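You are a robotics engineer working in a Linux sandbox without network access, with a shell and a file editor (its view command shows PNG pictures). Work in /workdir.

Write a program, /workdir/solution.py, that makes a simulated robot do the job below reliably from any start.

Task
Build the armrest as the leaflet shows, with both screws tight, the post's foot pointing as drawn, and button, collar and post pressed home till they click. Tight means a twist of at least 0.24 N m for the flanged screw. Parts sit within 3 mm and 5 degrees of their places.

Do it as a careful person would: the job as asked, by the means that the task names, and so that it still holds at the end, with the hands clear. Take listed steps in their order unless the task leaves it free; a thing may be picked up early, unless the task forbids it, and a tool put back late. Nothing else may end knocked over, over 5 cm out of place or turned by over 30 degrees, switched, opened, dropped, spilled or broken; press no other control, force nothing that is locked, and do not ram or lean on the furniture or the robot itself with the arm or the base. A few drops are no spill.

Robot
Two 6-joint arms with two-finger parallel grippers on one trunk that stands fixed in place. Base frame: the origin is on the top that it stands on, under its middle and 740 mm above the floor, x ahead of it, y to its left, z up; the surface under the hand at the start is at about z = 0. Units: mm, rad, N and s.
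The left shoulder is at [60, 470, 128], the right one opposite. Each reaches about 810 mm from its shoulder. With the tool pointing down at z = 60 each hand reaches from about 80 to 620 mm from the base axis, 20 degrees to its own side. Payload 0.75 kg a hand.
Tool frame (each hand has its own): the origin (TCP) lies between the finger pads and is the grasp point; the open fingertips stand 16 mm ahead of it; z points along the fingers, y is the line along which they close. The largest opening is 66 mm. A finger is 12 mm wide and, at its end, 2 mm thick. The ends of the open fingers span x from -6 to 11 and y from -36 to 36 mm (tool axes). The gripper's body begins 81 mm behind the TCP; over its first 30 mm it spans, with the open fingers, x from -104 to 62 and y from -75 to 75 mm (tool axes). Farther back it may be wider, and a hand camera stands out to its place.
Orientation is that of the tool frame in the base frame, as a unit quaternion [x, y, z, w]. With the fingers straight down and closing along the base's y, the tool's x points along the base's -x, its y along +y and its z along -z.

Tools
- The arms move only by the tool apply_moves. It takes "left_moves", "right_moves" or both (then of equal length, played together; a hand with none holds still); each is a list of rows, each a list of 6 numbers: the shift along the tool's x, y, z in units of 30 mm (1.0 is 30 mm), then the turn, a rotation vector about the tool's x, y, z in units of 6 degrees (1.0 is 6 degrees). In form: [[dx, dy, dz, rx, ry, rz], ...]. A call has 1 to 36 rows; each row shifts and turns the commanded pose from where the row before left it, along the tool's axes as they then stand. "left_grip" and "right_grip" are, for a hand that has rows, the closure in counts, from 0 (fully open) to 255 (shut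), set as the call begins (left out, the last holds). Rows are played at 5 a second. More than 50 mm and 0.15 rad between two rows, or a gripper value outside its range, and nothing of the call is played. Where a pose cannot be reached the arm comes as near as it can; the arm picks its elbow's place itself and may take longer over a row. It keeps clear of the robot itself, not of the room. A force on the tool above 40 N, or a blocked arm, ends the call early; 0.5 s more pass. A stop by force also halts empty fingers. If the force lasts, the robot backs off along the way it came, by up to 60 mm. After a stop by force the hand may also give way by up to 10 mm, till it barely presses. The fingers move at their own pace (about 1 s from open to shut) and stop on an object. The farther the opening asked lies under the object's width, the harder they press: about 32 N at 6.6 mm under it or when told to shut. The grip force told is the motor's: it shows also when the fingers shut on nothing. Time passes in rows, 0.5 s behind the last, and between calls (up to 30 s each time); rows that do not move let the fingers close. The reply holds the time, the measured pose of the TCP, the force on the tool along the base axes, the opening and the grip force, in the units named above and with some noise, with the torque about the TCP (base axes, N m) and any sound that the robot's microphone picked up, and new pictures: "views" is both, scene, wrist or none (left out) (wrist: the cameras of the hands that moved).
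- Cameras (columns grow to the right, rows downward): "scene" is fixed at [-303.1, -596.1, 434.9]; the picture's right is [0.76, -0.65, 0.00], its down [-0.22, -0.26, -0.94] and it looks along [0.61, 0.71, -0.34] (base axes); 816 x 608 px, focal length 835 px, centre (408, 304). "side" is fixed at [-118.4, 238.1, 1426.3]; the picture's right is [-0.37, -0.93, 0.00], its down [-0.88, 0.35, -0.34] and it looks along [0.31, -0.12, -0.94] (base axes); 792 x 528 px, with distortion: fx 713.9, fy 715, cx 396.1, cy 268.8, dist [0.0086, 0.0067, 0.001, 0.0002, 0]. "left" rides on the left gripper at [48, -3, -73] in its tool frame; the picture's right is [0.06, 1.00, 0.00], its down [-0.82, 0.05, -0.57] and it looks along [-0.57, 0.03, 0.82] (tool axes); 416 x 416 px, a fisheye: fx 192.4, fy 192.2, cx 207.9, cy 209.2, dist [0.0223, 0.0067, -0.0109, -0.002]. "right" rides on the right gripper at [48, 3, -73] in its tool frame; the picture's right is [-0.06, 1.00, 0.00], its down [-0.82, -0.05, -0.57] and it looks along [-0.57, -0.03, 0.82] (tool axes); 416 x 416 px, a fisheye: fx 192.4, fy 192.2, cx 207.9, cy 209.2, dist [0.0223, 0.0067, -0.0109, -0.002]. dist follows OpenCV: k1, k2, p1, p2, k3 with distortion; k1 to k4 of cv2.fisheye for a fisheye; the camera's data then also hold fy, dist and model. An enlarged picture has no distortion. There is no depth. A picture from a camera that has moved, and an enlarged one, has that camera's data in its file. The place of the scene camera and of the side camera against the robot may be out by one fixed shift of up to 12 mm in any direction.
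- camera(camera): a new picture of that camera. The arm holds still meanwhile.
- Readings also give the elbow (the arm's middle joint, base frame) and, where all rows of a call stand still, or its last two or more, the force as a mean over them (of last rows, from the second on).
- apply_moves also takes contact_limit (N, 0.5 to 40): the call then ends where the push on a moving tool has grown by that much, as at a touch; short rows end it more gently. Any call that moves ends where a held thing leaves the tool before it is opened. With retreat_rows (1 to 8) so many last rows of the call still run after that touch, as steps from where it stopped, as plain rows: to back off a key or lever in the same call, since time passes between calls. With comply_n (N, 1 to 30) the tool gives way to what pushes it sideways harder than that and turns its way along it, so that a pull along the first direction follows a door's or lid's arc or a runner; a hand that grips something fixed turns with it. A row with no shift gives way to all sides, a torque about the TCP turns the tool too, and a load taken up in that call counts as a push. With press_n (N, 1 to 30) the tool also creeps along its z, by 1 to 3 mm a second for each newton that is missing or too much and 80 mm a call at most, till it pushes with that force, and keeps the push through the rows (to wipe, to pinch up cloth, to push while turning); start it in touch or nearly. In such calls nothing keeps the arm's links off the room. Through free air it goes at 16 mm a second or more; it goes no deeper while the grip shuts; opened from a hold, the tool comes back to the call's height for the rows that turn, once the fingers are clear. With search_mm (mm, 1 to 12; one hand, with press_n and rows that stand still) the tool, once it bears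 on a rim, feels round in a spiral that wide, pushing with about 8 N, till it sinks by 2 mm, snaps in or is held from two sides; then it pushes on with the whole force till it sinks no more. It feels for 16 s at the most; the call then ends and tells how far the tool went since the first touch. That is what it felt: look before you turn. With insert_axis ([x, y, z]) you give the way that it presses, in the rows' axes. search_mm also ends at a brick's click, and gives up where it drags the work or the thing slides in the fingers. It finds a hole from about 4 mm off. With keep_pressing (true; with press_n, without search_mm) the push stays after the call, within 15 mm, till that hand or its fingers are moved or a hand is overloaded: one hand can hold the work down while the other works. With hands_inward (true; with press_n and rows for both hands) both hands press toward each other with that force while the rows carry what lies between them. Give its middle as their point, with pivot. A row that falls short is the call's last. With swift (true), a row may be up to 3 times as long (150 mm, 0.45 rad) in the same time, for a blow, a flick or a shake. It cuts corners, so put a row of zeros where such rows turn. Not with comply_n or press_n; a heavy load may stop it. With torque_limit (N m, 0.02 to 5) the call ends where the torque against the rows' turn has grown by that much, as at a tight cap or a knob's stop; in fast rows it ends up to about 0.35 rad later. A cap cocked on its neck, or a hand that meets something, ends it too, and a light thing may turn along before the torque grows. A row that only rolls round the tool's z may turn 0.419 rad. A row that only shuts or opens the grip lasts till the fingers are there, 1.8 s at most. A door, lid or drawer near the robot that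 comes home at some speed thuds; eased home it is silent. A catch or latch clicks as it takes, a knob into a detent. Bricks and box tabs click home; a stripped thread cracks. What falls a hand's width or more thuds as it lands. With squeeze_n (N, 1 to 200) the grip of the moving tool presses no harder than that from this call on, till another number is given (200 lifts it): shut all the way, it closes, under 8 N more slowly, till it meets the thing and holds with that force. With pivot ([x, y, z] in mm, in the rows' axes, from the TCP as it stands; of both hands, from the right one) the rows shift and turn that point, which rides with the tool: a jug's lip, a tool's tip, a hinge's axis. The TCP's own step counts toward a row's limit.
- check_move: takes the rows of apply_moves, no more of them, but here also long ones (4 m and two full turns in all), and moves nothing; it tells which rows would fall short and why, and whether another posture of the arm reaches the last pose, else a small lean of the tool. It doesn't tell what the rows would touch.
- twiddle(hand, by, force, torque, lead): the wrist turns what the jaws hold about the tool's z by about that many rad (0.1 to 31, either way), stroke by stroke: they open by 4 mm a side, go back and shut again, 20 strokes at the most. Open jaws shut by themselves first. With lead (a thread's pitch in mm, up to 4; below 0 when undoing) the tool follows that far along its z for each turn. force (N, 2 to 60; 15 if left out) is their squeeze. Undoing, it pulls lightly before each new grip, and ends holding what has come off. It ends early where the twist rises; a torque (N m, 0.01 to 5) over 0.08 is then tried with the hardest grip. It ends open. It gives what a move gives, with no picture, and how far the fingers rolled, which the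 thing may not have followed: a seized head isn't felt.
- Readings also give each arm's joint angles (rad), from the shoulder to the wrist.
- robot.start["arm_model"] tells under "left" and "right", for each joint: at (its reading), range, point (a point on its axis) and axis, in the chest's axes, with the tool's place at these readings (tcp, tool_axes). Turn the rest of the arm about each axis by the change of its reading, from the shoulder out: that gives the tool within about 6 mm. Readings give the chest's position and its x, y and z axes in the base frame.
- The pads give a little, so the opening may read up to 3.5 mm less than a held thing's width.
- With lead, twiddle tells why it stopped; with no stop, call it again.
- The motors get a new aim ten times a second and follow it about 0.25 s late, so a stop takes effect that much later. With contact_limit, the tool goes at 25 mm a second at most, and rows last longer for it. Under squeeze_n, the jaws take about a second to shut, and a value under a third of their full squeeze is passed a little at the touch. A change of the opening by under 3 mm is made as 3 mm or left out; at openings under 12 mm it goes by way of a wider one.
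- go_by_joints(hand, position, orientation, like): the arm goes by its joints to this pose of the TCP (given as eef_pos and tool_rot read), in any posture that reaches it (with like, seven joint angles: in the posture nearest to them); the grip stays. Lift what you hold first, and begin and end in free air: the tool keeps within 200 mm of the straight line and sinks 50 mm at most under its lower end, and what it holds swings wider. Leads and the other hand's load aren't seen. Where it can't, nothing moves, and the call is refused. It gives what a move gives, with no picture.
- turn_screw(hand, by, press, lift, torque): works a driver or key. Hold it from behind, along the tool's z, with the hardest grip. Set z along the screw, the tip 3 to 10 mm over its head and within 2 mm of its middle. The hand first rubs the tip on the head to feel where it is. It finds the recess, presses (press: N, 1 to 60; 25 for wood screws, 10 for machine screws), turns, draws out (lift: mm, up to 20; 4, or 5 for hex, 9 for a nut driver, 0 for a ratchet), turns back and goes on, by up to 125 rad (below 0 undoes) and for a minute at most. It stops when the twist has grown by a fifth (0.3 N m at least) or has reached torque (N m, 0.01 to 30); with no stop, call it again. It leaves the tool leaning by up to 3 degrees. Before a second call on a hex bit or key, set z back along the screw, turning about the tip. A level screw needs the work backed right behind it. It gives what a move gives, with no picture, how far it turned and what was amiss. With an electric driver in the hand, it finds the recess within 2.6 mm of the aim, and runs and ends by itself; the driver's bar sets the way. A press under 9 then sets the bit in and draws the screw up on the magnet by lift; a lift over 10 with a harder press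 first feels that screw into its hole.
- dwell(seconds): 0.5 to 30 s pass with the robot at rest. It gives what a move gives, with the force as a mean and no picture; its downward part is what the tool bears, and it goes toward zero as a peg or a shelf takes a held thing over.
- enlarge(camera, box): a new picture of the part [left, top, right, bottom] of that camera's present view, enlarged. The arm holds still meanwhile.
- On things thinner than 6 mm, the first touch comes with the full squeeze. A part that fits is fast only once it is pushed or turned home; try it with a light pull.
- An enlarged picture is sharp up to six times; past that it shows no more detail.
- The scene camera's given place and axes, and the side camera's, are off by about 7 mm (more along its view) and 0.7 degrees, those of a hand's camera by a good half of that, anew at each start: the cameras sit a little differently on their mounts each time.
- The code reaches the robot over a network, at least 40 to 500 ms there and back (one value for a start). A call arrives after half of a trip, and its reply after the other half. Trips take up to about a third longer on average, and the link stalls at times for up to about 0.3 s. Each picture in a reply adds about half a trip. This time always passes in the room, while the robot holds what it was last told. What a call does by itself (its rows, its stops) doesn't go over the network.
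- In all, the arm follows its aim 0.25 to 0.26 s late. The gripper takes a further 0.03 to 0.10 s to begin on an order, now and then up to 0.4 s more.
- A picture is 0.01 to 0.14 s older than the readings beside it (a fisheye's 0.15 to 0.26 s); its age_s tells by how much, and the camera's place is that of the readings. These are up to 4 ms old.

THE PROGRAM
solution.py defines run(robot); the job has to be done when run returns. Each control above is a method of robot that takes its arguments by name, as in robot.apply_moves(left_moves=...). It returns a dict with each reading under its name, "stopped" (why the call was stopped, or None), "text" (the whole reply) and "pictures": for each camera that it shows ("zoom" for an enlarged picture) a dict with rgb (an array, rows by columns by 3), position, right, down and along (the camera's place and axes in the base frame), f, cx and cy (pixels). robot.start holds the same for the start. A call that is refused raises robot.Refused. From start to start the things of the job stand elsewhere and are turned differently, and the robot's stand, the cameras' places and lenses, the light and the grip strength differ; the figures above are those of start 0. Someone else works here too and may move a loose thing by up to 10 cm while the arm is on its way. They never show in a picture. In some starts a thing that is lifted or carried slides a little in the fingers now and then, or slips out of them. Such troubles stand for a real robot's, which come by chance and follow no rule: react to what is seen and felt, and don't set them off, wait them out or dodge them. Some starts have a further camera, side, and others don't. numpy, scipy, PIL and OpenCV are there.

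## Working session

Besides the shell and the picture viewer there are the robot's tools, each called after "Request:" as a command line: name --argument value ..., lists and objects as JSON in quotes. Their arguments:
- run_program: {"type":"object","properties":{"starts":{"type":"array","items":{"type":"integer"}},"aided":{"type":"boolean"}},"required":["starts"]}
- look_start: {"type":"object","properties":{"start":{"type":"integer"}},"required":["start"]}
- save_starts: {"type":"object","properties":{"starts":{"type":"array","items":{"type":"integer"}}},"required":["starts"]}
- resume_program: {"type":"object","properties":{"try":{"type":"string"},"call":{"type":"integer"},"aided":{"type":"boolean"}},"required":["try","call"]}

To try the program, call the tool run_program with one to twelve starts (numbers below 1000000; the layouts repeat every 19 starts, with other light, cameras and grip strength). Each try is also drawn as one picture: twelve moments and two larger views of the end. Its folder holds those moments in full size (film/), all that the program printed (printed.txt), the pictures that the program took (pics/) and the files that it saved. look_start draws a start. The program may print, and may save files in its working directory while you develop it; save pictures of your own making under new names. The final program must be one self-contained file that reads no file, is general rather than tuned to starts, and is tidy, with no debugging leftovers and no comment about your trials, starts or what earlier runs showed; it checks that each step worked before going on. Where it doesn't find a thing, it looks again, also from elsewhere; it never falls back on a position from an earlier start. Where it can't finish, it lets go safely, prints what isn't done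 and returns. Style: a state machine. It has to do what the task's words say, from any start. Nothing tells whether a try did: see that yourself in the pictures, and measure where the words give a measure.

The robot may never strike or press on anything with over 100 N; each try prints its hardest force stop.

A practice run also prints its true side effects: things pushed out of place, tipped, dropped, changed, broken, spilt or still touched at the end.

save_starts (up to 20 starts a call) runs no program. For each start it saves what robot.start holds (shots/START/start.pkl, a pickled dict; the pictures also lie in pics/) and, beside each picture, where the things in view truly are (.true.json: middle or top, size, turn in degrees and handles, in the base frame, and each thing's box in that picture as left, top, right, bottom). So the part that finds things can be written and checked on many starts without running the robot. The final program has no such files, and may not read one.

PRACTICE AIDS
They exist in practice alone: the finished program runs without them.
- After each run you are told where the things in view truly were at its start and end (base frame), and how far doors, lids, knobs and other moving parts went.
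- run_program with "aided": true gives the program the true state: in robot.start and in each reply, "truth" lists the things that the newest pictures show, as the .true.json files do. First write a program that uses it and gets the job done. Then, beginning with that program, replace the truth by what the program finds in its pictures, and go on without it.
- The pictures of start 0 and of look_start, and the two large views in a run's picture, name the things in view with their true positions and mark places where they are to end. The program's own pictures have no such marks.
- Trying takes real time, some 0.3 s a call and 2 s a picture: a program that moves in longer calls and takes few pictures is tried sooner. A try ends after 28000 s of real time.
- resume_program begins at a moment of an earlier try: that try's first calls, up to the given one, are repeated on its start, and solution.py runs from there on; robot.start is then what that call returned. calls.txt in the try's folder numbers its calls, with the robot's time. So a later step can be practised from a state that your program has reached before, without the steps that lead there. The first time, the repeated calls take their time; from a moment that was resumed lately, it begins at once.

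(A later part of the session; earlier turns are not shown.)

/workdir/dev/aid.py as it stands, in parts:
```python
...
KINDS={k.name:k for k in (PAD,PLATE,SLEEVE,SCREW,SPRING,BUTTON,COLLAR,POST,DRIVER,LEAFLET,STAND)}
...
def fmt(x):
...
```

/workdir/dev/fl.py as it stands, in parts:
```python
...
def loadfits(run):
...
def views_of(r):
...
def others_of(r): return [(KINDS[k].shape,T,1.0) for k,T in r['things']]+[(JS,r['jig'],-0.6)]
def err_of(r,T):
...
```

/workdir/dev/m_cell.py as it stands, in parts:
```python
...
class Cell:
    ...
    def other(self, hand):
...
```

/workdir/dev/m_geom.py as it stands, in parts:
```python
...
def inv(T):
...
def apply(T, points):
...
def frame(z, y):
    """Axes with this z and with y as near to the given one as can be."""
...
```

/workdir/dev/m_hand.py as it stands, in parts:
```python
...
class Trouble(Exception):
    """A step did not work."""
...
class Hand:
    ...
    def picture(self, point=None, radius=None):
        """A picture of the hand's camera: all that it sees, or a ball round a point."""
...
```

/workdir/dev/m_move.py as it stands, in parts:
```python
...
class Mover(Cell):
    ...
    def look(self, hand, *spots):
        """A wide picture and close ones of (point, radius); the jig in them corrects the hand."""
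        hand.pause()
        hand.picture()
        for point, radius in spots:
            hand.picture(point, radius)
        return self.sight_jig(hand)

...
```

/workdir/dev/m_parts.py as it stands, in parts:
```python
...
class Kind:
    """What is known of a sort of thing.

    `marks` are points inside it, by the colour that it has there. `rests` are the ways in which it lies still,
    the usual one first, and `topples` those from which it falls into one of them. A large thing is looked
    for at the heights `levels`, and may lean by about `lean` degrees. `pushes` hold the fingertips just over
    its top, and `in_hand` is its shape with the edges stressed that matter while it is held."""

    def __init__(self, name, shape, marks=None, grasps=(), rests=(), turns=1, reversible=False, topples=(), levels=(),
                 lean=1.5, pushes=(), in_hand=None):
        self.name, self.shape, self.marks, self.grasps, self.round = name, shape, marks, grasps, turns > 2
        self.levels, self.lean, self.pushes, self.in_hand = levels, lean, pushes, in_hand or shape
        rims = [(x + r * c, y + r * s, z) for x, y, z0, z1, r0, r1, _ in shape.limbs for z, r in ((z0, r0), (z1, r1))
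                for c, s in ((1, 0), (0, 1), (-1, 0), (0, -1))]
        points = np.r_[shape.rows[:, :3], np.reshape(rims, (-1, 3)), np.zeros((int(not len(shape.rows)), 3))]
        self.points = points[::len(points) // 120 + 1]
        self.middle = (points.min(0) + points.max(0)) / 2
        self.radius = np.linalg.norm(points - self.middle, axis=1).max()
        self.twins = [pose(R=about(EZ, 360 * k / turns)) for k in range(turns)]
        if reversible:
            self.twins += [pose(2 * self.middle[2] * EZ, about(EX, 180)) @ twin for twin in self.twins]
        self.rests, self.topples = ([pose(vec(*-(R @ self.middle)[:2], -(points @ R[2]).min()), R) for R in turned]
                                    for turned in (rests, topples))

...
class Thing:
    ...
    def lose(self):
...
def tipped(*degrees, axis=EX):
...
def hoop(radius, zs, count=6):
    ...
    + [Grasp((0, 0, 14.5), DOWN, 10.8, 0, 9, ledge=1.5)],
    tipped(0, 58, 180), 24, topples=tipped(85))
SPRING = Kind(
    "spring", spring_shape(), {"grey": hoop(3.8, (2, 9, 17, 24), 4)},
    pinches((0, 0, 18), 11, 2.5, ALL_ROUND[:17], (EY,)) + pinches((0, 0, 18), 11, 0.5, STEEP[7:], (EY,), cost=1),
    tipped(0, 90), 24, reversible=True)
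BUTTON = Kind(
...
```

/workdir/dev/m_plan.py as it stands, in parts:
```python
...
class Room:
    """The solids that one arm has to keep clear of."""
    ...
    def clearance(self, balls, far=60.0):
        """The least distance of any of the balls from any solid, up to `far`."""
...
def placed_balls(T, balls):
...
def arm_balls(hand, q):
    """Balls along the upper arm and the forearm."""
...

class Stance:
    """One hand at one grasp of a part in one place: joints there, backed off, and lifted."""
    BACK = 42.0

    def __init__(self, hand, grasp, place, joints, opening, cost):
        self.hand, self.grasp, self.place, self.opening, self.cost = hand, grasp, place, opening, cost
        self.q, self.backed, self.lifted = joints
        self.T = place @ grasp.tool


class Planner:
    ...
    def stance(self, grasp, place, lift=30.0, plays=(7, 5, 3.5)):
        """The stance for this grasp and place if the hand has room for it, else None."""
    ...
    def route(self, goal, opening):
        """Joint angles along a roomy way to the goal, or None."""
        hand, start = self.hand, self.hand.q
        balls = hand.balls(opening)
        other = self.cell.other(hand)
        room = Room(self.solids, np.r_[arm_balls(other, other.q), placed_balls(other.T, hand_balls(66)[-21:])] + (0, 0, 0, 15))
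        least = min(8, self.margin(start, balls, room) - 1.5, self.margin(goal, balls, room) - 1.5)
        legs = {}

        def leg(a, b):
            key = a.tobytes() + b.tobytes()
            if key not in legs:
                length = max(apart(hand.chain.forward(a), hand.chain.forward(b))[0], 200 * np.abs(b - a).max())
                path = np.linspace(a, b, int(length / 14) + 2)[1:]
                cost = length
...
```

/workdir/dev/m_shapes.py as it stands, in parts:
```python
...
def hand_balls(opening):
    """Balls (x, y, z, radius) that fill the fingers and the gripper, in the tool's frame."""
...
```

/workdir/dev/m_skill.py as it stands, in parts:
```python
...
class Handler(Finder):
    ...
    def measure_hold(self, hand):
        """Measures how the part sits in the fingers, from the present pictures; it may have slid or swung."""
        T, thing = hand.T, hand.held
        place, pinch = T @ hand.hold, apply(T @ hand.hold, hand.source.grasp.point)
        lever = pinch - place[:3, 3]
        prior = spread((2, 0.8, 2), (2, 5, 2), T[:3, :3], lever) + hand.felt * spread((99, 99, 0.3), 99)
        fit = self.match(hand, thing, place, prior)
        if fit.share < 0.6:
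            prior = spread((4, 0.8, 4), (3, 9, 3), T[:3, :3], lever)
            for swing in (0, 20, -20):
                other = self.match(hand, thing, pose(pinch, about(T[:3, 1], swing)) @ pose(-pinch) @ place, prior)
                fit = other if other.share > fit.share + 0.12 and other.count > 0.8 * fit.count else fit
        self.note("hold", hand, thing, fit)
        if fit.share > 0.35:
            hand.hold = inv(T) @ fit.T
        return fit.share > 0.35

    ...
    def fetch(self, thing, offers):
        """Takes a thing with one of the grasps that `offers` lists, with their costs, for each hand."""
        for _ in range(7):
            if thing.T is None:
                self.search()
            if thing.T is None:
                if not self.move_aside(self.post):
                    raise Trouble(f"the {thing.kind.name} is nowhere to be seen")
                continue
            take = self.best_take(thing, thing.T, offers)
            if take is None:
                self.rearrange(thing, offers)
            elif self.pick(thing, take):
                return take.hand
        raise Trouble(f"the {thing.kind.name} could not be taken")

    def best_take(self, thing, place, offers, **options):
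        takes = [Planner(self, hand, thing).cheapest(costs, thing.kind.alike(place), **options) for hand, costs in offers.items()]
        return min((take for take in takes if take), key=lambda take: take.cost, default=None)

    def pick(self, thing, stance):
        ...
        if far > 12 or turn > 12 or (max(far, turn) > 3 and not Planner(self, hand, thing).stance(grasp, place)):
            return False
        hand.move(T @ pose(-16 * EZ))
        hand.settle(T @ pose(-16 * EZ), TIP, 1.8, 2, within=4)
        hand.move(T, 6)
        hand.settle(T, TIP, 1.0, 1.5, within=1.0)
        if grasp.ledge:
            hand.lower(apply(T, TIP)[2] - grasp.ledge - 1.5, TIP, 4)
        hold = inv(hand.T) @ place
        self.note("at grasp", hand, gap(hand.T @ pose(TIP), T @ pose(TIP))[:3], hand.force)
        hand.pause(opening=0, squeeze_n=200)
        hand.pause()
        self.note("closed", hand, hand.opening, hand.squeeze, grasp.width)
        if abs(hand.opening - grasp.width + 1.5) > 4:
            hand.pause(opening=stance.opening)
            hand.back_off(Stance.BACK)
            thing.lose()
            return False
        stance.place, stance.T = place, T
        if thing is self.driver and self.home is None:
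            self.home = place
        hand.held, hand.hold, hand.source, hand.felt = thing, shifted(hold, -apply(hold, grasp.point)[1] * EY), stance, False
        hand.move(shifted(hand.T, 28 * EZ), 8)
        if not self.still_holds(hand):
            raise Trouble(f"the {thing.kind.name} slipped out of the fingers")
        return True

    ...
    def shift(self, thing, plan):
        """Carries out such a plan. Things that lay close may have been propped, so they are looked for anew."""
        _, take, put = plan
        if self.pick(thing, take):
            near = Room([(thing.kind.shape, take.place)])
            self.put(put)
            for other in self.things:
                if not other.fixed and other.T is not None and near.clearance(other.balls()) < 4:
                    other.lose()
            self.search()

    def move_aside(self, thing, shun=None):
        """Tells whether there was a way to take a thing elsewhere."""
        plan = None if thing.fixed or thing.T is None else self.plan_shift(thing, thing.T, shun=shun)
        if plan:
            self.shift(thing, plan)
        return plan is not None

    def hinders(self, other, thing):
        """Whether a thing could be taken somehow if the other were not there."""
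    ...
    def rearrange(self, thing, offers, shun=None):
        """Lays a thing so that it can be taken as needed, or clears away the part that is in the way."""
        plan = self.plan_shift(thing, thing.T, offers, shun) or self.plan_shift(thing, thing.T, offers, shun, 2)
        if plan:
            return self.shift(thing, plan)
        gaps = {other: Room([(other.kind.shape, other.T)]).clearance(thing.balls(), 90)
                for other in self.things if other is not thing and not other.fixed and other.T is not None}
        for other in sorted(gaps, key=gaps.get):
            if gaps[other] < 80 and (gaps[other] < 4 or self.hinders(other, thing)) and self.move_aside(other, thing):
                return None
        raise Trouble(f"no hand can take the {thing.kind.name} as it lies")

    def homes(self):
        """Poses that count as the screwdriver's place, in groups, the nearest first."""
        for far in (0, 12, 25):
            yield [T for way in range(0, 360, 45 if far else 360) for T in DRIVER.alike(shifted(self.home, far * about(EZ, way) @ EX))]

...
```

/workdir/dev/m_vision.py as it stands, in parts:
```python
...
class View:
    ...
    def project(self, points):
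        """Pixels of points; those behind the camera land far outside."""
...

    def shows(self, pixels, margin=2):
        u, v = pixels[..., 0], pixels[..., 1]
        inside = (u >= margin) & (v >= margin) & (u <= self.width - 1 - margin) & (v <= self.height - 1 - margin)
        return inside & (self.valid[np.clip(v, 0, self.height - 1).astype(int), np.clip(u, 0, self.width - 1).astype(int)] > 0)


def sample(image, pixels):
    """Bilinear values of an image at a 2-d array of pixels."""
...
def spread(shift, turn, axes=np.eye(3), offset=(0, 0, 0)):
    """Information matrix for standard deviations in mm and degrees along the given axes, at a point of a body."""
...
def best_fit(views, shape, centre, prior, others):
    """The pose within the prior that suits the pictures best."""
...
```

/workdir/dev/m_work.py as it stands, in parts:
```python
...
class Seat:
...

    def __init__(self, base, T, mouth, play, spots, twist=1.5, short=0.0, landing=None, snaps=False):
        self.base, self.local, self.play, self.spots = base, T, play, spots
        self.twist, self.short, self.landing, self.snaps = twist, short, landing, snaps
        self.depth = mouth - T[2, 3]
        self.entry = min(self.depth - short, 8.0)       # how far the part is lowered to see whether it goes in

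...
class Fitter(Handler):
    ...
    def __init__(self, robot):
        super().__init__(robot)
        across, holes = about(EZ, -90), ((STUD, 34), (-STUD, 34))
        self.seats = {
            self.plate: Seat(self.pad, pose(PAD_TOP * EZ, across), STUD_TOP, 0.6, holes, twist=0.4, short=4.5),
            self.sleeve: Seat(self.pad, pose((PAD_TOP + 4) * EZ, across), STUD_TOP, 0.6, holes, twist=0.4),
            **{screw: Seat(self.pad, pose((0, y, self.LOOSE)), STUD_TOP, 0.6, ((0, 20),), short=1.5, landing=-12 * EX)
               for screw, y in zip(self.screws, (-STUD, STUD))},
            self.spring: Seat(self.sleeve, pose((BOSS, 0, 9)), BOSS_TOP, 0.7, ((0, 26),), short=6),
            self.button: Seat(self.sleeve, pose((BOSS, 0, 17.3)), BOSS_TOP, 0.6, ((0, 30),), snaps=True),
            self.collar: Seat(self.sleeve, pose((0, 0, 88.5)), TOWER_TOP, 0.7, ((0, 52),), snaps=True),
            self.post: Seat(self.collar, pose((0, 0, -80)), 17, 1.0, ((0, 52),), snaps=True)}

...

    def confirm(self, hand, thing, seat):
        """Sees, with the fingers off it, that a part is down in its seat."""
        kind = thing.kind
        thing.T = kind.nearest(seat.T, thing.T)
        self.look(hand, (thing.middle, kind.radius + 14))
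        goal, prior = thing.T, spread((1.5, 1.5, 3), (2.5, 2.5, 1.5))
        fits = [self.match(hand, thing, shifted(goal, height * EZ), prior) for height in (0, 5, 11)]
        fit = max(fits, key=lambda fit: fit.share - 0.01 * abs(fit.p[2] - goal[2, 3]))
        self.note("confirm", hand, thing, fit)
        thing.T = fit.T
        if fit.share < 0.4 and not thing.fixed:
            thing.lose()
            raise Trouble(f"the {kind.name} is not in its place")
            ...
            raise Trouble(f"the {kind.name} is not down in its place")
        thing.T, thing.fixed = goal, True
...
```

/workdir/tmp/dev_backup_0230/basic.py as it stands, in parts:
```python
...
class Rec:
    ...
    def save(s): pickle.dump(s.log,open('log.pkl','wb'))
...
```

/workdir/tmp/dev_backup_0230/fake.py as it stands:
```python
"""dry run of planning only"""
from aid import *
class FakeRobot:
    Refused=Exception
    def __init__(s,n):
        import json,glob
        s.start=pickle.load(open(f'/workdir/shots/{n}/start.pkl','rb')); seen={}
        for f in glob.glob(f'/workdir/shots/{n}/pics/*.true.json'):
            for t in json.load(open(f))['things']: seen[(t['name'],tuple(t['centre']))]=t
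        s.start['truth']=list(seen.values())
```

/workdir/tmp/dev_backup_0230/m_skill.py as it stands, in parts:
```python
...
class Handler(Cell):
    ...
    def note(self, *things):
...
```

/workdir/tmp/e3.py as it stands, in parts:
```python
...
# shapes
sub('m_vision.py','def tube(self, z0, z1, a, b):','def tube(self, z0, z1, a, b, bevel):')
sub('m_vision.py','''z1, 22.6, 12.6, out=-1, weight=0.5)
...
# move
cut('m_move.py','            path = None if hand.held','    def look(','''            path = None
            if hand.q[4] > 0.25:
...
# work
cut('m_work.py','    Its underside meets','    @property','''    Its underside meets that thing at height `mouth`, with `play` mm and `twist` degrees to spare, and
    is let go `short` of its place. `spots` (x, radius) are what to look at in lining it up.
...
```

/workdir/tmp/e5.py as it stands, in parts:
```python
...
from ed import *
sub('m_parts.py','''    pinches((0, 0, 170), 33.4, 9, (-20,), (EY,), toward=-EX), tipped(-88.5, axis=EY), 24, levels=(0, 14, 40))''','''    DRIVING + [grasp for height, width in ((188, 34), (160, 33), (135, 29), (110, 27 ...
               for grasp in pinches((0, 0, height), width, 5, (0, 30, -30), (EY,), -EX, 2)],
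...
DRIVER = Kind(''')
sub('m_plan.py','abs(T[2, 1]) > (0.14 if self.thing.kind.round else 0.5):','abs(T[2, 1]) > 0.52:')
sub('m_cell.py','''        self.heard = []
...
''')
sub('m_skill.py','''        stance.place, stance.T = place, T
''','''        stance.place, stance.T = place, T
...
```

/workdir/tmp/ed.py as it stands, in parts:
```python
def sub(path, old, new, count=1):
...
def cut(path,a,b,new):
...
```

```bash
cd /workdir; grep -nE "spring|TROUBLE|checkpoint|post" runs/049_start6/log.txt | cut -c1-220 | head -70
```

```text
5:30 30s large  post sh 0.89 n 1906 sc 1.69 moved  p [446.5 -260.5 40.7] tilt 91 ERR [-0.50 0.98 -0.35] yaw -139 tilt 91 z 0.0 #4
14:checkpoint 59 ARRANGE real 96 cpu 29
16:checkpoint 59 PLATE real 101 cpu 34
31:checkpoint 98 SLEEVE real 149 cpu 39
46:checkpoint 139 INSERT real 203 cpu 44
74:checkpoint 214 RUN_DOWN real 284 cpu 51
140:checkpoint 436 TIGHTEN real 742 cpu 55
150:459 TROUBLE TIGHTEN m_hand.Trouble: the screwdriver has swung in the fingers ['run', 'do_tighten', 'tighten', 'sight_tip']
175:checkpoint 532 STOW real 877 cpu 66
180:checkpoint 548 SPRING real 898 cpu 68
181:548 844s pick r spring 11 9.09 1.25 25
182:552 853s inspect r spring sh 0.85 n 104 sc 1.78 moved [0.2 -0.4 -0.9 -2.8 -3.3 -0.1] p [533.3 -190.9 12.2] tilt 3 ERR [0.73 0.06 -0.81] yaw -151 tilt 0 z 0.0 #71
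187:565 869s hold r spring sh 0.94 n 51 sc 0.00 moved [-0.0 2.9 -1.8 -2.3 0.3 -0.0] p [391.9 -76.7 105.6] tilt 2 ERR [0.0 3.1 -4.4] yaw -35 tilt 3 z 97.0 #73
189:568 872s hold r spring sh 0.85 n 47 sc 0.00 moved [0.0 1.8 -2.3 -1.1 -0.1 -0.0] p [390.5 -74.3 83.8] tilt 1 ERR [-0.3 5.5 -6.2] yaw -36 tilt 1 z 77.0 #75
192:577 881s confirm r spring sh 0.81 n 51 sc 0.00 moved [-0.1 -4.0 -1.5 0.8 0.0 -0.0] p [389.9 -81.4 62.6] tilt 1 ERR [5.2 -20.5 -1.4] yaw 30 tilt 180 z 51.0 #76
193:577 881s refit r spring sh 0.68 n 48 sc 0.00 moved [-0.1 -5.1 -0.0 0.0 0.0 0.0] p [389.8 -82.4 64.0] tilt 0 ERR [5.1 -21.6 0.0] yaw 30 tilt 180 z 51.0 #77
195:checkpoint 577 BUTTON real 934 cpu 73
212:checkpoint 614 COLLAR real 986 cpu 76
251:checkpoint 687 POST real 1116 cpu 81
252:687 996s pick r post 20 28.43 14.36 34
253:691 1001s inspect r post sh 0.27 n 174 sc 0.27 moved [-8.8 -20.6 4.4 -7.1 3.4 -2.1] p [437.7 -281.1 45.0] tilt 94 ERR [43.7 134.7 -3.0] yaw 176 tilt 89 z -2.0 #100
254:699 1011s large  post sh 0.69 n 254 sc 1.33 moved  p [8.3 509.7 42.8] tilt 102 ERR [-385.7 925.5 -5.2] yaw 176 tilt 89 z -2.0 #101
255:699 TROUBLE POST m_hand.Trouble: no hand can take the post as it lies ['run', 'do_post', 'mount', 'set_in', 'fetch', 'rearrange']
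256:701 TROUBLE POST m_hand.Trouble: no hand can take the post as it lies ['run', 'do_post', 'mount', 'set_in', 'fetch', 'rearrange']
257:703 TROUBLE POST m_hand.Trouble: no hand can take the post as it lies ['run', 'do_post', 'mount', 'set_in', 'fetch', 'rearrange']
258:705 TROUBLE POST m_hand.Trouble: no hand can take the post as it lies ['run', 'do_post', 'mount', 'set_in', 'fetch', 'rearrange']
259:707 TROUBLE POST m_hand.Trouble: no hand can take the post as it lies ['run', 'do_post', 'mount', 'set_in', 'fetch', 'rearrange']
260:709 TROUBLE POST m_hand.Trouble: no hand can take the post as it lies ['run', 'do_post', 'mount', 'set_in', 'fetch', 'rearrange']
261:711 TROUBLE POST m_hand.Trouble: no hand can take the post as it lies ['run', 'do_post', 'mount', 'set_in', 'fetch', 'rearrange']
262:713 TROUBLE POST m_hand.Trouble: no hand can take the post as it lies ['run', 'do_post', 'mount', 'set_in', 'fetch', 'rearrange']
```

```bash
cd /workdir; for s in 0 2 6; do grep -E "confirm" runs/049_start$s/log.txt | cut -c1-170; done; ls runs/049_start6/*confirm* runs/049_start0/*confirm* runs/049_start2/*confirm* | tr '\n' ' '; cat tools_montage.py | head -20; cat dev/m_geom.py | sed -n 1,104p | grep -E "^def " 
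```

```text
105 164s confirm l plate sh 1.00 n 524 sc 0.00 moved [-0.97 -0.02 0.76 0.16 -0.29 0.01] p [333.3 25.4 40.8] tilt 0 ERR [0.12 -0.53 0.81] yaw -90 tilt 0 z 38.0 #20
210 276s confirm l sleeve sh 0.79 n 893 sc 0.00 moved [-0.39 0.36 -0.14 -0.05 -1.13 0.03] p [334.7 26.2 92.3] tilt 1 ERR [0.57 -0.72 0.31] yaw -90 tilt 0 z 42.0 #36
246 327s confirm r screw sh 0.94 n 142 sc 0.00 moved [-0.81 -0.57 0.64 -0.56 -1.00 -0.00] p [334.4 -59.4 53.4] tilt 1 ERR [0.23 -0.30 -0.56] yaw 85 tilt 0 z 45.0 #43
275 366s confirm l screw sh 0.99 n 156 sc 0.00 moved [-0.4 0.6 2.0 0.2 -0.9 0.0] p [334.6 111.3 54.8] tilt 1 ERR [-0.61 0.39 0.82] yaw -13 tilt 0 z 45.0 #50
586 917s confirm r spring sh 0.86 n 36 sc 0.00 moved [0.12 -0.10 0.02 -0.04 0.49 0.00] p [333.0 -28.3 64.3] tilt 1 ERR [-0.13 -0.16 0.27] yaw -69 tilt 0 z 51.0 #79
623 963s confirm r button sh 0.90 n 207 sc 0.00 moved [0.10 -0.98 0.17 -0.21 0.15 -0.00] p [332.9 -29.4 70.6] tilt 0 ERR [-0.30 -0.30 0.63] yaw -81 tilt 0 z 59.0 #86
658 1004s confirm r collar sh 0.96 n 401 sc 0.00 moved [-0.11 0.32 -1.09 -0.13 0.24 0.17] p [333.4 24.2 138.1] tilt 0 ERR [0.21 0.27 -0.92] yaw 90 tilt 0 z 130.0 #93
705 1068s confirm r post sh 0.95 n 477 sc 0.00 moved [0.43 1.30 0.75 0.37 0.05 0.01] p [370.4 25.0 129.5] tilt 0 ERR [0.24 0.08 0.50] yaw -90 tilt 0 z 51.0 #100
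101 148s confirm l plate sh 1.00 n 512 sc 0.00 moved [-0.50 0.69 0.21 -0.24 -0.13 0.05] p [391.7 -20.1 40.2] tilt 0 ERR [-0.27 -0.22 0.22] yaw -90 tilt 0 z 38.0 #18
156 214s confirm l sleeve sh 0.84 n 970 sc 0.00 moved [0.34 -0.74 -1.41 0.62 -0.22 -0.79] p [392.2 -22.0 91.0] tilt 1 ERR [0.23 -0.08 -1.01] yaw -90 tilt 0 z 42.0 #28
189 260s confirm r screw sh 0.98 n 153 sc 0.00 moved [-0.47 -0.98 1.57 -1.06 -1.02 -0.00] p [390.9 -107.0 54.2] tilt 1 ERR [-0.48 -0.04 0.18] yaw -58 tilt 0 z 45.0 #35
223 304s confirm l screw sh 0.98 n 156 sc 0.00 moved [0.31 -0.53 -0.70 -1.41 0.95 0.00] p [392.6 62.8 52.3] tilt 2 ERR [-0.88 -0.27 -1.67] yaw 16 tilt 0 z 45.0 #42
629 969s confirm r spring sh 0.83 n 53 sc 0.00 moved [-0.46 -0.99 -1.24 1.38 -0.38 0.00] p [390.5 -74.4 62.9] tilt 2 ERR [-0.13 0.53 -1.07] yaw -47 tilt 0 z 51.0 #78
662 1008s confirm r button sh 0.90 n 208 sc 0.00 moved [-0.37 -1.17 0.55 -0.31 0.12 -0.00] p [390.4 -74.2 71.0] tilt 0 ERR [-0.23 -0.26 0.96] yaw -126 tilt 0 z 59.0 #85
703 1053s confirm r collar sh 0.95 n 400 sc 0.00 moved [-0.19 0.51 -0.97 -0.35 0.27 0.33] p [390.5 -20.2 138.2] tilt 0 ERR [-0.41 0.71 -0.80] yaw -90 tilt 0 z 130.0 #92
772 1150s confirm r post sh 0.96 n 478 sc 0.00 moved [0.27 0.56 1.48 0.15 0.17 0.01] p [427.7 -20.3 130.3] tilt 0 ERR [-0.29 -0.11 1.27] yaw -90 tilt 0 z 51.0 #102
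98 130s confirm l plate sh 1.00 n 484 sc 0.00 moved [-0.50 0.84 0.39 -0.21 -0.22 -0.13] p [389.9 -23.2 40.4] tilt 0 ERR [-0.53 0.64 0.42] yaw -90 tilt 0 z 38.0 #18
139 185s confirm l sleeve sh 0.85 n 973 sc 0.00 moved [0.43 -0.11 0.37 -0.09 -0.58 -0.07] p [391.1 -24.4 92.5] tilt 1 ERR [0.58 0.41 0.46] yaw -90 tilt 0 z 42.0 #26
176 228s confirm r screw sh 0.95 n 149 sc 0.00 moved [0.6 0.9 2.5 0.2 -0.5 0.0] p [391.7 -108.0 54.8] tilt 1 ERR [-0.29 0.84 0.82] yaw -34 tilt 0 z 45.0 #33
214 274s confirm r screw sh 0.99 n 154 sc 0.00 moved [0.55 -0.39 0.63 0.03 -0.18 -0.00] p [390.7 60.7 53.2] tilt 0 ERR [-0.28 0.52 -0.83] yaw 85 tilt 0 z 45.0 #40
577 881s confirm r spring sh 0.81 n 51 sc 0.00 moved [-0.1 -4.0 -1.5 0.8 0.0 -0.0] p [389.9 -81.4 62.6] tilt 1 ERR [5.2 -20.5 -1.4] yaw 30 tilt 180 z 51.0 #76
614 918s confirm r button sh 0.92 n 210 sc 0.00 moved [0.02 0.60 -0.16 -0.37 0.10 -0.00] p [389.9 -75.7 70.1] tilt 0 ERR [0.08 0.15 0.10] yaw -116 tilt 0 z 59.0 #83
687 996s confirm r collar sh 0.88 n 381 sc 0.00 moved [0.03 -0.16 -0.84 -0.19 -0.26 -1.04] p [389.9 -22.4 138.1] tilt 0 ERR [0.41 0.42 -0.91] yaw -91 tilt 0 z 130.0 #98
runs/049_start0/n020_confirm.jpg runs/049_start0/n036_confirm.jpg runs/049_start0/n043_confirm.jpg runs/049_start0/n050_confirm.jpg runs/049_start0/n079_confirm.jpg runs/049_start0/n086_confirm.jpg runs/049_start0/n093_confirm.jpg runs/049_start0/n100_confirm.jpg runs/049_start2/n018_confirm.jpg runs/049_start2/n028_confirm.jpg runs/049_start2/n035_confirm.jpg runs/049_start2/n042_confirm.jpg runs/049_start2/n078_confirm.jpg runs/049_start2/n085_confirm.jpg runs/049_start2/n092_confirm.jpg runs/049_start2/n102_confirm.jpg runs/049_start6/n018_confirm.jpg runs/049_start6/n026_confirm.jpg runs/049_start6/n033_confirm.jpg runs/049_start6/n040_confirm.jpg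 runs/049_start6/n076_confirm.jpg runs/049_start6/n083_confirm.jpg runs/049_start6/n098_confirm.jpg import sys
from PIL import Image, ImageDraw
def montage(files, out, cols, scale=1.0, labels=None):
    ims=[Image.open(f).convert('RGB') for f in files]
    ims=[i.resize((int(i.width*scale),int(i.height*scale)),Image.LANCZOS) for i in ims]
    w=max(i.width for i in ims); h=max(i.height for i in ims)
    rows=(len(ims)+cols-1)//cols
    M=Image.new('RGB',(w*cols,h*rows))
    d=ImageDraw.Draw(M)
    for k,i in enumerate(ims):
        M.paste(i,((k%cols)*w,(k//cols)*h))
        d.text(((k%cols)*w+3,(k//cols)*h+3),labels[k] if labels else files[k][-28:],fill=(255,255,0))
    M.save(out)
if __name__=='__main__':
    montage(sys.argv[4:],sys.argv[1],int(sys.argv[2]),float(sys.argv[3]))
def vec(*values):
def unit(v):
def rot(rotvec):
def rotvec(R):
def about(axis, degrees):
def pose(p=(0, 0, 0), R=None):
def inv(T):
def apply(T, points):
def shifted(T, shift):
def nudged(T, twist):
def gap(A, B):
def apart(A, B):
def angle(a, b):
def turn_onto(a, b):
def frame(z, y):
def heading(v):
def cross(a, b):
```

```bash
cd /workdir; cat > tmp/t70.py <<'E'
import sys; sys.path.insert(0,'/workdir/dev')
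from fl import *
ims=[]
for run in ('049_start0','049_start2','049_start6'):
    F=loadfits(run)
    for by in ('measure_hold','confirm'):
        r=[r for r in F if r['kind']=='spring' and r['by']==by][-1]
        ims.append(views_of(r)[-1].rgb)
from PIL import Image
Image.fromarray(np.vstack([np.hstack(ims[0::2]),np.hstack(ims[1::2])])).save('tmp/a.png')
E
python tmp/t70.py
```

```text
(no output)
```

View /workdir/tmp/a.png

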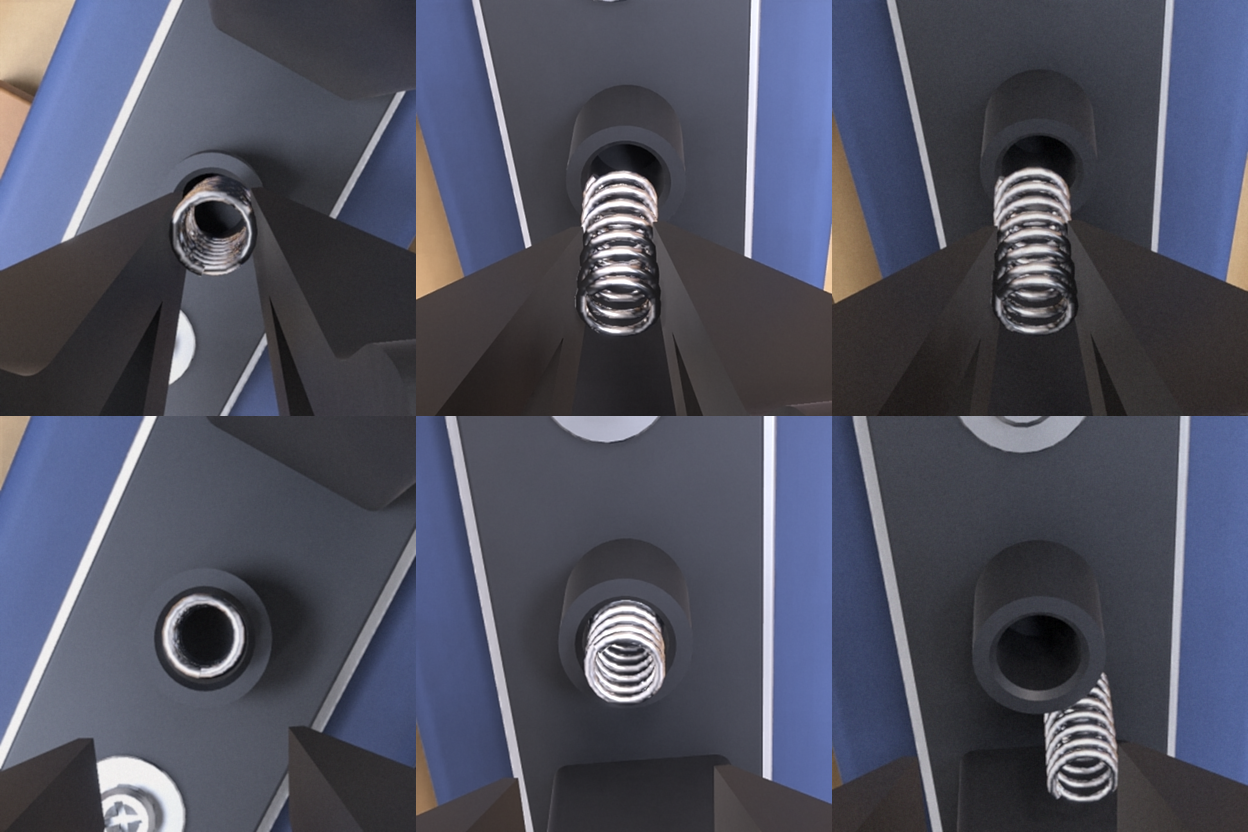

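```bash
cd /workdir; sed -n 181,194p runs/049_start6/log.txt | cut -c1-190; awk '$1>=562 && $1<=574' runs/049_start6/trace.txt | cut -c1-22,155-260; sed -n 141,156p runs/049_start6/log.txt | cut -c1-190
```

```text
548 844s pick r spring 11 9.09 1.25 25
552 853s inspect r spring sh 0.85 n 104 sc 1.78 moved [0.2 -0.4 -0.9 -2.8 -3.3 -0.1] p [533.3 -190.9 12.2] tilt 3 ERR [0.73 0.06 -0.81] yaw -151 tilt 0 z 0.0 #71
557 859s at grasp r [0.84 0.07 0.50] [3.1 2.5 2.8]
559 861s closed r 9.60 32.60 11
560 863s leave r 10.00 0.75 19
565 869s refit r sleeve sh 0.86 n 417 sc 0.00 moved [-1.39 1.61 -0.03 -0.03 -0.03 0.33] p [389.3 -22.9 92.0] tilt 0 ERR [-0.20 -0.02 0.04] yaw -90 tilt 0 z 42.0 #72
565 869s hold r spring sh 0.94 n 51 sc 0.00 moved [-0.0 2.9 -1.8 -2.3 0.3 -0.0] p [391.9 -76.7 105.6] tilt 2 ERR [0.0 3.1 -4.4] yaw -35 tilt 3 z 97.0 #73
568 872s refit r sleeve sh 0.82 n 93 sc 0.00 moved [0.03 -1.48 -0.04 0.00 -0.03 -0.08] p [389.3 -24.3 92.0] tilt 0 ERR [-0.17 -1.50 0.00] yaw -90 tilt 0 z 42.0 #74
568 872s hold r spring sh 0.85 n 47 sc 0.00 moved [0.0 1.8 -2.3 -1.1 -0.1 -0.0] p [390.5 -74.3 83.8] tilt 1 ERR [-0.3 5.5 -6.2] yaw -36 tilt 1 z 77.0 #75
571 876s lowered r 2.55 [-1.2 -1.1 6.9] [0.8 -0.4 -5.4]
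572 877s slid r 8.82 [1.3 0.8 8.9]
577 881s confirm r spring sh 0.81 n 51 sc 0.00 moved [-0.1 -4.0 -1.5 0.8 0.0 -0.0] p [389.9 -81.4 62.6] tilt 1 ERR [5.2 -20.5 -1.4] yaw 30 tilt 180 z 51.0 #76
577 881s refit r spring sh 0.68 n 48 sc 0.00 moved [-0.1 -5.1 -0.0 0.0 0.0 0.0] p [389.8 -82.4 64.0] tilt 0 ERR [5.1 -21.6 0.0] yaw 30 tilt 180 z 51.0 #77
577 881s state  BUTTON
562 r  1 look       da3 | [392.1 -79.5 94.4] [7.7 8.1 1.5] 0.01 9.6
566 r  6 move       da6 | [390.7 -75.9 73.2] [7.2 8.5 0.4] 0.00 9.6
567 r  1 study      da6 | [390.6 -76.1 73.1] [6.6 7.5 0.8] 0.02 9.6
569 r  2 settle     da2 | [389.7 -76.0 70.6] [7.0 6.5 0.6] 0.00 9.6
570 r  1 settle     da1 | [390.2 -76.3 70.8] [5.4 5.4 -0.3] -0.02 9.6
571 r  4 lower      da1 | [390.7 -77.7 60.6] [-1.2 -1.1 6.9] 0.01 9.6
572 r  2 move       da1 | [391.6 -76.8 59.8] [1.3 0.8 8.9] -0.01 9.6
573 r  1 release    da1 | [391.2 -81.1 75.2] [0.9 1.2 4.2] -0.04 19.5
574 r  7 back_off   da3 | [392.0 -91.1 114.2] [-1.0 -0.6 -3.3] -0.07 19.5
436 701s pick r screwdriver 33.20 18.50 0.80 47
441 708s inspect r screwdriver sh 0.73 n 577 sc 1.66 moved [-0.28 -0.43 0.19 0.05 1.54 -0.61] p [369.9 -334.6 14.9] tilt 87 ERR [-2.5 -0.6 -0.1] yaw -1 tilt 1 z -3.0 #53
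447 715s at grasp r [-0.84 0.07 -0.19] [2.1 0.9 -2.4]
449 717s closed r 32.30 31.90 33.20
450 719s turns r 55 -50 4.23
456 726s refit r screw sh 0.90 n 45 sc 0.00 moved [0.48 -1.19 -0.00 0.00 0.00 0.00] p [391.7 -109.4 46.4] tilt 0 ERR [-0.35 0.47 -0.60] yaw 111 tilt 0 z 39.0 #54
456 726s hold r screwdriver sh 0.54 n 148 sc 0.00 moved [-4.2 9.2 -0.7 7.5 3.4 0.2] p [394.9 -102.6 180.5] tilt 8 ERR [3.1 -25.8 -5.5] yaw 98 tilt 120 z 89.0 #55
459 730s refit r screw sh 0.96 n 47 sc 0.00 moved [-0.16 0.28 0.00 -0.00 0.00 -0.00] p [391.5 -109.1 46.4] tilt 0 ERR [-0.51 0.75 -0.60] yaw 111 tilt 0 z 39.0 #56
459 730s hold r screwdriver sh 0.58 n 38 sc 0.00 moved [-3.6 9.1 -0.7 8.0 2.9 0.2] p [390.2 -102.0 171.1] tilt 11 ERR [1.4 -27.1 -7.9] yaw 94 tilt 123 z 85.0 #57
459 TROUBLE TIGHTEN m_hand.Trouble: the screwdriver has swung in the fingers ['run', 'do_tighten', 'tighten', 'sight_tip']
466 741s hold r screwdriver sh 0.67 n 168 sc 0.00 moved [-0.7 -0.9 1.7 -0.6 0.1 -2.1] p [368.0 -338.1 26.8] tilt 70 ERR [-4.5 -4.1 -6.2] yaw -2 tilt 15 z -6.0 #58
468 746s put r screwdriver [-1.00 0.41 0.25] [2.8 -0.8 1.4]
478 756s large  screwdriver sh 0.85 n 681 sc 1.52 moved  p [369.6 -327.5 13.3] tilt 89 ERR [-2.8 -0.6 -1.7] yaw 3 tilt 0 z 0.0 #59
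478 756s pick r screwdriver 33.20 18.50 0.84 47
482 763s inspect r screwdriver sh 0.83 n 624 sc 1.73 moved [1.92 0.68 -1.55 0.13 -1.25 0.64] p [371.6 -326.8 13.2] tilt 90 ERR [-0.87 0.12 -1.83] yaw 3 tilt 0 z 0.0 #60
485 767s at grasp r [0.41 -0.61 -0.60] [0.0 0.9 2.5]
```

```bash
cd /workdir; cat > tmp/e1.py <<'E'
from ed import *
# A: burden
sub('m_parts.py','''        rims = [(x + r * c, y + r * s, z) for x, y, z0, z1, r0, r1, _ in shape.limbs for z, r in ((z0, r0), (z1, r1))
                for c, s in ((1, 0), (0, 1), (-1, 0), (0, -1))]''',
'''        rims = [(x + r * c, y + r * s, z) for x, y, z0, z1, r0, r1, _ in shape.limbs
                for z, r in np.linspace((z0, r0), (z1, r1), 2 + int((z1 - z0) / 9)) for c, s in ((1, 0), (0, 1), (-1, 0), (0, -1))]''')
sub('m_skill.py','''            take = self.best_take(thing, thing.T, offers)
            if take is None:
''','''            if any(self.burdens(other, thing) and self.move_aside(other, thing) for other in self.loose(but=thing)):
                continue
            take = self.best_take(thing, thing.T, offers)
            if take is None:
''')
sub('m_skill.py','''    def best_take(self''','''    def loose(self, but):
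        return [thing for thing in self.things if thing is not but and not thing.fixed and thing.T is not None]

    def burdens(self, other, thing):
        """Whether lifting a thing would lift the other one too."""
        room, balls = Room([(other.kind.shape, other.T)]), thing.balls()
        lifted = min(room.clearance(balls + (0, 0, height, 0)) for height in range(6, 41, 3))
        return lifted < min(room.clearance(balls), 3) - 2.5

    def best_take(self''')
sub('m_skill.py','''            for other in self.things:
                if not other.fixed and other.T is not None and near.clearance(other.balls()) < 4:
''','''            for other in self.loose(but=thing):
                if near.clearance(other.balls()) < 4:
''')
cut('m_skill.py','''        gaps = {other: Room''','''    def homes''','''        gaps = {other: Room([(other.kind.shape, other.T)]).clearance(thing.balls(), 90) for other in self.loose(but=thing)}
        near = (other for other in sorted(gaps, key=gaps.get) if gaps[other] < 4 or (gaps[other] < 80 and self.hinders(other, thing)))
        if not any(self.move_aside(other, thing) for other in near):
            thing.lose()
            raise Trouble(f"no hand can take the {thing.kind.name} as it lies")

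''')
sub('m_skill.py','''        if plan:
            return self.shift(thing, plan)
        gaps''','''        if plan:
            self.shift(thing, plan)
            return
        gaps''')
# B: arms masked
sub('m_vision.py','''    def shows(self''','''    def mask_balls(self, balls):
        for ball, pixel in zip(balls, self.project(balls[:, :3])):
            radius = self.f * ball[3] / max(np.linalg.norm(ball[:3] - self.T[:3, 3]), 2 * ball[3])
            cv2.circle(self.valid, np.clip(pixel, -2e4, 2e4).astype(int).tolist(), int(radius), 0, -1)

    def shows(self''')
sub('m_plan.py','''class Stance:''','''def limb_balls(hand):
    """Balls round an arm and its gripper as they stand now."""
    return np.r_[arm_balls(hand, hand.q), placed_balls(hand.T, hand_balls(66)[-21:])] + (0, 0, 0, 15)


class Stance:''')
sub('m_plan.py','''        other = self.cell.other(hand)
        room = Room(self.solids, np.r_[arm_balls(other, other.q), placed_balls(other.T, hand_balls(66)[-21:])] + (0, 0, 0, 15))
''','''        room = Room(self.solids, limb_balls(self.cell.other(hand)))
''')
sub('m_move.py','''        hand.picture()
        for point''','''        feet = [(*arm.chain.shoulder[:2], z, radius) for arm in self.hands for z, radius in ((10, 115), (100, 75))]
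        hand.picture().mask_balls(np.r_[limb_balls(self.other(hand)), feet])
        for point''')
# C: spring depth
sub('m_skill.py','''+ hand.felt * spread((99, 99, 0.3), 99)
''','''+ hand.felt * spread((99, 99, 0.3), 99)
        if thing.kind.ragged:
            prior += spread((99, 99, 0.2), 99, frame(pinch - (T @ hand.mount)[:3, 3], T[:3, 1]), lever)
''')
sub('m_skill.py','''        hold = inv(hand.T) @ place
        self.note("at grasp"''','''        self.note("at grasp"''')
sub('m_skill.py','''        stance.place, stance.T = place, T
''','''        stance.place, stance.T, hold = place, T, inv(hand.T) @ place
''')
sub('m_parts.py','''lean=1.5, pushes=(), in_hand=None):''','''lean=1.5, pushes=(), in_hand=None, ragged=False, gleams=None):''')
sub('m_parts.py','''in_hand or shape
''','''in_hand or shape
        self.ragged, self.gleams = ragged, gleams
''')
sub('m_parts.py','''stressed that matter while it is held."""''','''stressed that matter while it is held. A `ragged`
    outline does not tell how far off the thing is. `gleams` are points of bright steel on its top."""''')
sub('m_parts.py','''    tipped(0, 90), 24, reversible=True)''','''    tipped(0, 90), 24, reversible=True, ragged=True, gleams=np.r_[hoop(5.2, [25.5], 20), hoop(4.2, [25.5], 20)])''')
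sub('m_parts.py','''topples=tipped(85))''','''topples=tipped(85), gleams=hoop(8.5, [13], 20))''')
# D: confirm
sub('m_work.py','''        if fit.share < 0.4 and not thing.fixed:''','''        if (fit.share < 0.5 or self.dull(hand.views[-1], thing)) and not thing.fixed:''')
sub('m_work.py','''    def confirm(self''','''    def dull(self, view, thing):
        """Whether a steel part fails to stand out against the dark sleeve, whose holes have much its outline."""
        if thing.kind.gleams is None:
            return False
        red = view.smooth[..., 0]
        light = sample(np.ascontiguousarray(red), view.project(apply(thing.T, thing.kind.gleams))[None])
        self.note("gleam", None, np.percentile(light, 70) / np.percentile(red, 40))
        return np.percentile(light, 70) < 1.5 * np.percentile(red, 40)

    def confirm(self''')
sub('m_work.py','''short=0.0, landing=None, snaps=False):''','''short=0.0, entry=8.0, landing=None, snaps=False):''')
sub('m_work.py','''min(self.depth - short, 8.0)       #''','''min(self.depth - short, entry)     #''')
sub('m_work.py','''((0, 26),), short=6),''','''((0, 26),), short=4.5, entry=10),''')
E
cd tmp && python e1.py; sed -n '/^def frame/,/^def heading/p' ../dev/m_geom.py; cat > t71.py <<'E'
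import sys; sys.path.insert(0,'/workdir/dev')
from fl import *
for run in ('047','049_start0','049_start2','049_start6'):
    F=loadfits(run); out=[]
    for r in F:
        if r['by']in('confirm','<listcomp>') and r['kind'] in('spring','screw'):
            v=views_of(r)[-1]; K=KINDS[r['kind']]; red=v.smooth[...,0]
            light=sample(np.ascontiguousarray(red),v.project(apply(r['fit'][0],K.gleams))[None])
            out.append('%s %.2f'%(r['kind'],np.percentile(light,70)/np.percentile(red,40)))
    print(run,out)
    hold=None; out=[]
    for r in F:
        if r['by']=='measure_hold' and r['kind']=='spring':
            st=r['start'] if hold is None else r['T']@hold
            T=r['T']; pinch=apply(st,(0,0,18)); lever=pinch-st[:3,3]
            pr=r['prior']+spread((99, 99, 0.2), 99, frame(pinch - (T @ r['mount'])[:3, 3], T[:3, 1]), lever)
            f=best_fit(views_of(r)[-1:],SPRING.shape,st,pr,others_of(r)); hold=inv(T)@f.T
            out.append(fmt(err_of(r,st))+'>'+fmt(err_of(r,f.T))+'%.2f'%f.share)
    print(out)
print({k:len(K.points) for k,K in KINDS.items()})
E
python t71.py
```

```text
def frame(z, y):
    """Axes with this z and with y as near to the given one as can be."""
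    z = unit(z)
    x = unit(np.cross(y, z))
    return np.c_[x, np.cross(z, x), z]


def heading(v):
047 ['spring 2.28', 'spring 2.20', 'spring 2.14']
['[0.33 -0.04 0.16]>[0.15 0.44 0.10]0.97', '[0.22 0.37 -0.09]>[-0.09 0.83 -0.20]0.92']
049_start0 ['screw 2.20', 'screw 2.20', 'screw 2.20', 'screw 2.98', 'screw 2.97', 'screw 2.97', 'spring 2.50', 'spring 2.51', 'spring 2.65']
['[0.6 -0.6 -2.1]>[0.2 -0.4 -2.1]0.92', '[-0.5 -0.1 -2.8]>[-0.5 -0.1 -2.8]0.93']
049_start2 ['screw 2.17', 'screw 2.17', 'screw 2.18', 'screw 3.62', 'screw 3.62', 'screw 3.62', 'spring 2.97', 'spring 2.83', 'spring 2.83']
['[-0.2 2.0 -2.3]>[-0.2 2.3 -2.3]0.82', '[-0.2 2.1 -2.3]>[-0.4 1.9 -2.4]0.88']
049_start6 ['screw 2.86', 'screw 2.86', 'screw 2.85', 'screw 3.24', 'screw 3.23', 'screw 3.22', 'spring 0.46', 'spring 0.47', 'spring 2.51']
['[0.1 0.2 -2.6]>[-0.12 1.19 -1.94]0.82', '[-0.59 1.68 -1.54]>[-0.78 1.62 -1.65]0.90']
{'pad': 80, 'plate': 119, 'sleeve': 114, 'screw': 95, 'spring': 100, 'button': 108, 'collar': 117, 'post': 116, 'screwdriver': 109, 'leaflet': 85, 'stand': 1}
```

```bash
cd /workdir; cat tmp/t50.py; cat dev/fake.py
```

```text
import sys; sys.path.insert(0,'/workdir/dev')
from fake import *
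class Plan(Job):
    def note(s,*a): pass
    def find_studs(s): pass
    def search(s,*a): pass
    def pick(s,thing,take): s.take=take; return True
    def shift(s,thing,p):
        p=p[1:]
        s.line+=f' <{thing.kind.name[:3]} {p[0].hand.side[0]}{tl(p[0])}/{tl(p[1])} z{p[0].grasp.point[2]:.0f} to {fmt(apply(p[1].place,thing.kind.middle)[:2].round())} tilt {angle(p[1].place[:3,2],EZ):.0f}>'
        thing.T=p[1].place; s.shifts=getattr(s,'shifts',0)+1
        if thing.kind is SCREW and 100>angle(thing.T[:3,2],EZ)>70: thing.T=pose(thing.middle*(1,1,0),about(EZ,heading(thing.T[:3,2])+90))@SCREW.rests[1]
    def mount(s,thing):
        t0=time.time(); leaves=s.leaves(thing); offers=s.offers(leaves)
        try:
            s.fetch(thing,offers); take=s.take
            lv=leaves[take.hand][take.grasp]; s.line+=f' {thing.kind.name[:3]}:{take.hand.side[0]}{tl(take)}/{tl(lv)}{"h"*(take.grasp.ledge>0)}({take.cost:.0f})'
        except Trouble as e: s.line+=f' {thing.kind.name[:3]}:NONE{[len(v) for v in leaves.values()]}@{fmt(thing.middle.round())}{fmt(thing.T[:3,2])}'
        if time.time()-t0>5: s.line+='[%.0fs]'%(time.time()-t0)
        thing.T=s.seats[thing].T; thing.fixed=True
tl=lambda st:'%.0f'%angle(st.T[:3,2],-EZ)
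def dry(c,name,driver=True):
    c.__class__=Plan; c.line=name
    if c.missing(): print(name,'missing',[t.kind.name for t in c.missing()]); return
    t0=time.time()
    try: c.do_arrange()
    except Trouble as e: c.line+=f' ARR:{e}'
    c.line+=' A[%.0fs]'%(time.time()-t0)
    for f in (c.do_plate,c.do_sleeve,c.do_insert): f()
    if driver:
        h=c.hands[1]; take=c.best_take(c.driver,c.driver.T,{h:dict.fromkeys(DRIVING,0)}); c.line+=' drv:'+('%.0f'%take.cost if take else 'NONE')
    for f in (c.do_spring,c.do_button,c.do_collar,c.do_post): f()
    print(c.line,flush=True)
if __name__=='__main__':
    for n in (range(int(sys.argv[1]),19,2) if len(sys.argv)==2 else map(int,sys.argv[2:])): dry(fake_job(n),f'{n:2d}')
"""dry run of planning only"""
from aid import *
import json,glob
class FakeRobot:
    Refused=Exception
    def __init__(s,n):
        s.start=pickle.load(open(f'/workdir/shots/{n}/start.pkl','rb')); seen={}
        for f in glob.glob(f'/workdir/shots/{n}/pics/*.true.json'):
            for t in json.load(open(f))['things']: seen[(t['name'],tuple(t['centre']))]=t
        s.start['truth']=list(seen.values())
def fake_job(n):
    r=FakeRobot(n); c=Job(r); screws=list(c.screws)
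    for t in r.start['truth']:
        p=vec(*t['centre']); R=about(EZ,t['yaw'])
        if t['name']=='leaflet': c.leaflet.T=pose((p[0],p[1],0),about(EZ,t['yaw']+90))@pose((-96.5,0,0))
        elif t['name']=='cross screwdriver': c.driver.T=driver_pose(t)
        elif t['name']=='arm pad': c.jig=pose(p*(1,1,0)); c.pad.T=c.jig.copy()
        elif t['name']=='arm post':
            fs=[f for f in glob.glob('/workdir/tmp/big_*.pkl') if int(f.split('start')[-1][:-4])%19==n%19]
            if fs:
                M=pickle.load(open('/workdir/runs/'+fs[0].split('big_')[1][:-4]+'/survey.pkl','rb'))['M']
                c.post.T=inv(M)@dict(pickle.load(open(fs[0],'rb')))['post']
            else:
                R=about(EZ,304 if n==0 else t['yaw'])@about(EY,-88.5); c.post.T=pose(p-R@POST.middle,R)
        elif t['name'] in NAMES:
            kind=NAMES[t['name']]; th=screws.pop() if kind is SCREW else [x for x in c.things if x.kind is kind][0]
            rest=min(kind.rests,key=lambda T:abs(angle(T[:3,2],EZ)-t['tilt']))
            th.T=pose((p[0],p[1],min(LEVELS,key=lambda l:abs(l-t['foot_top_z'][0]))),R)@rest
    return c
```

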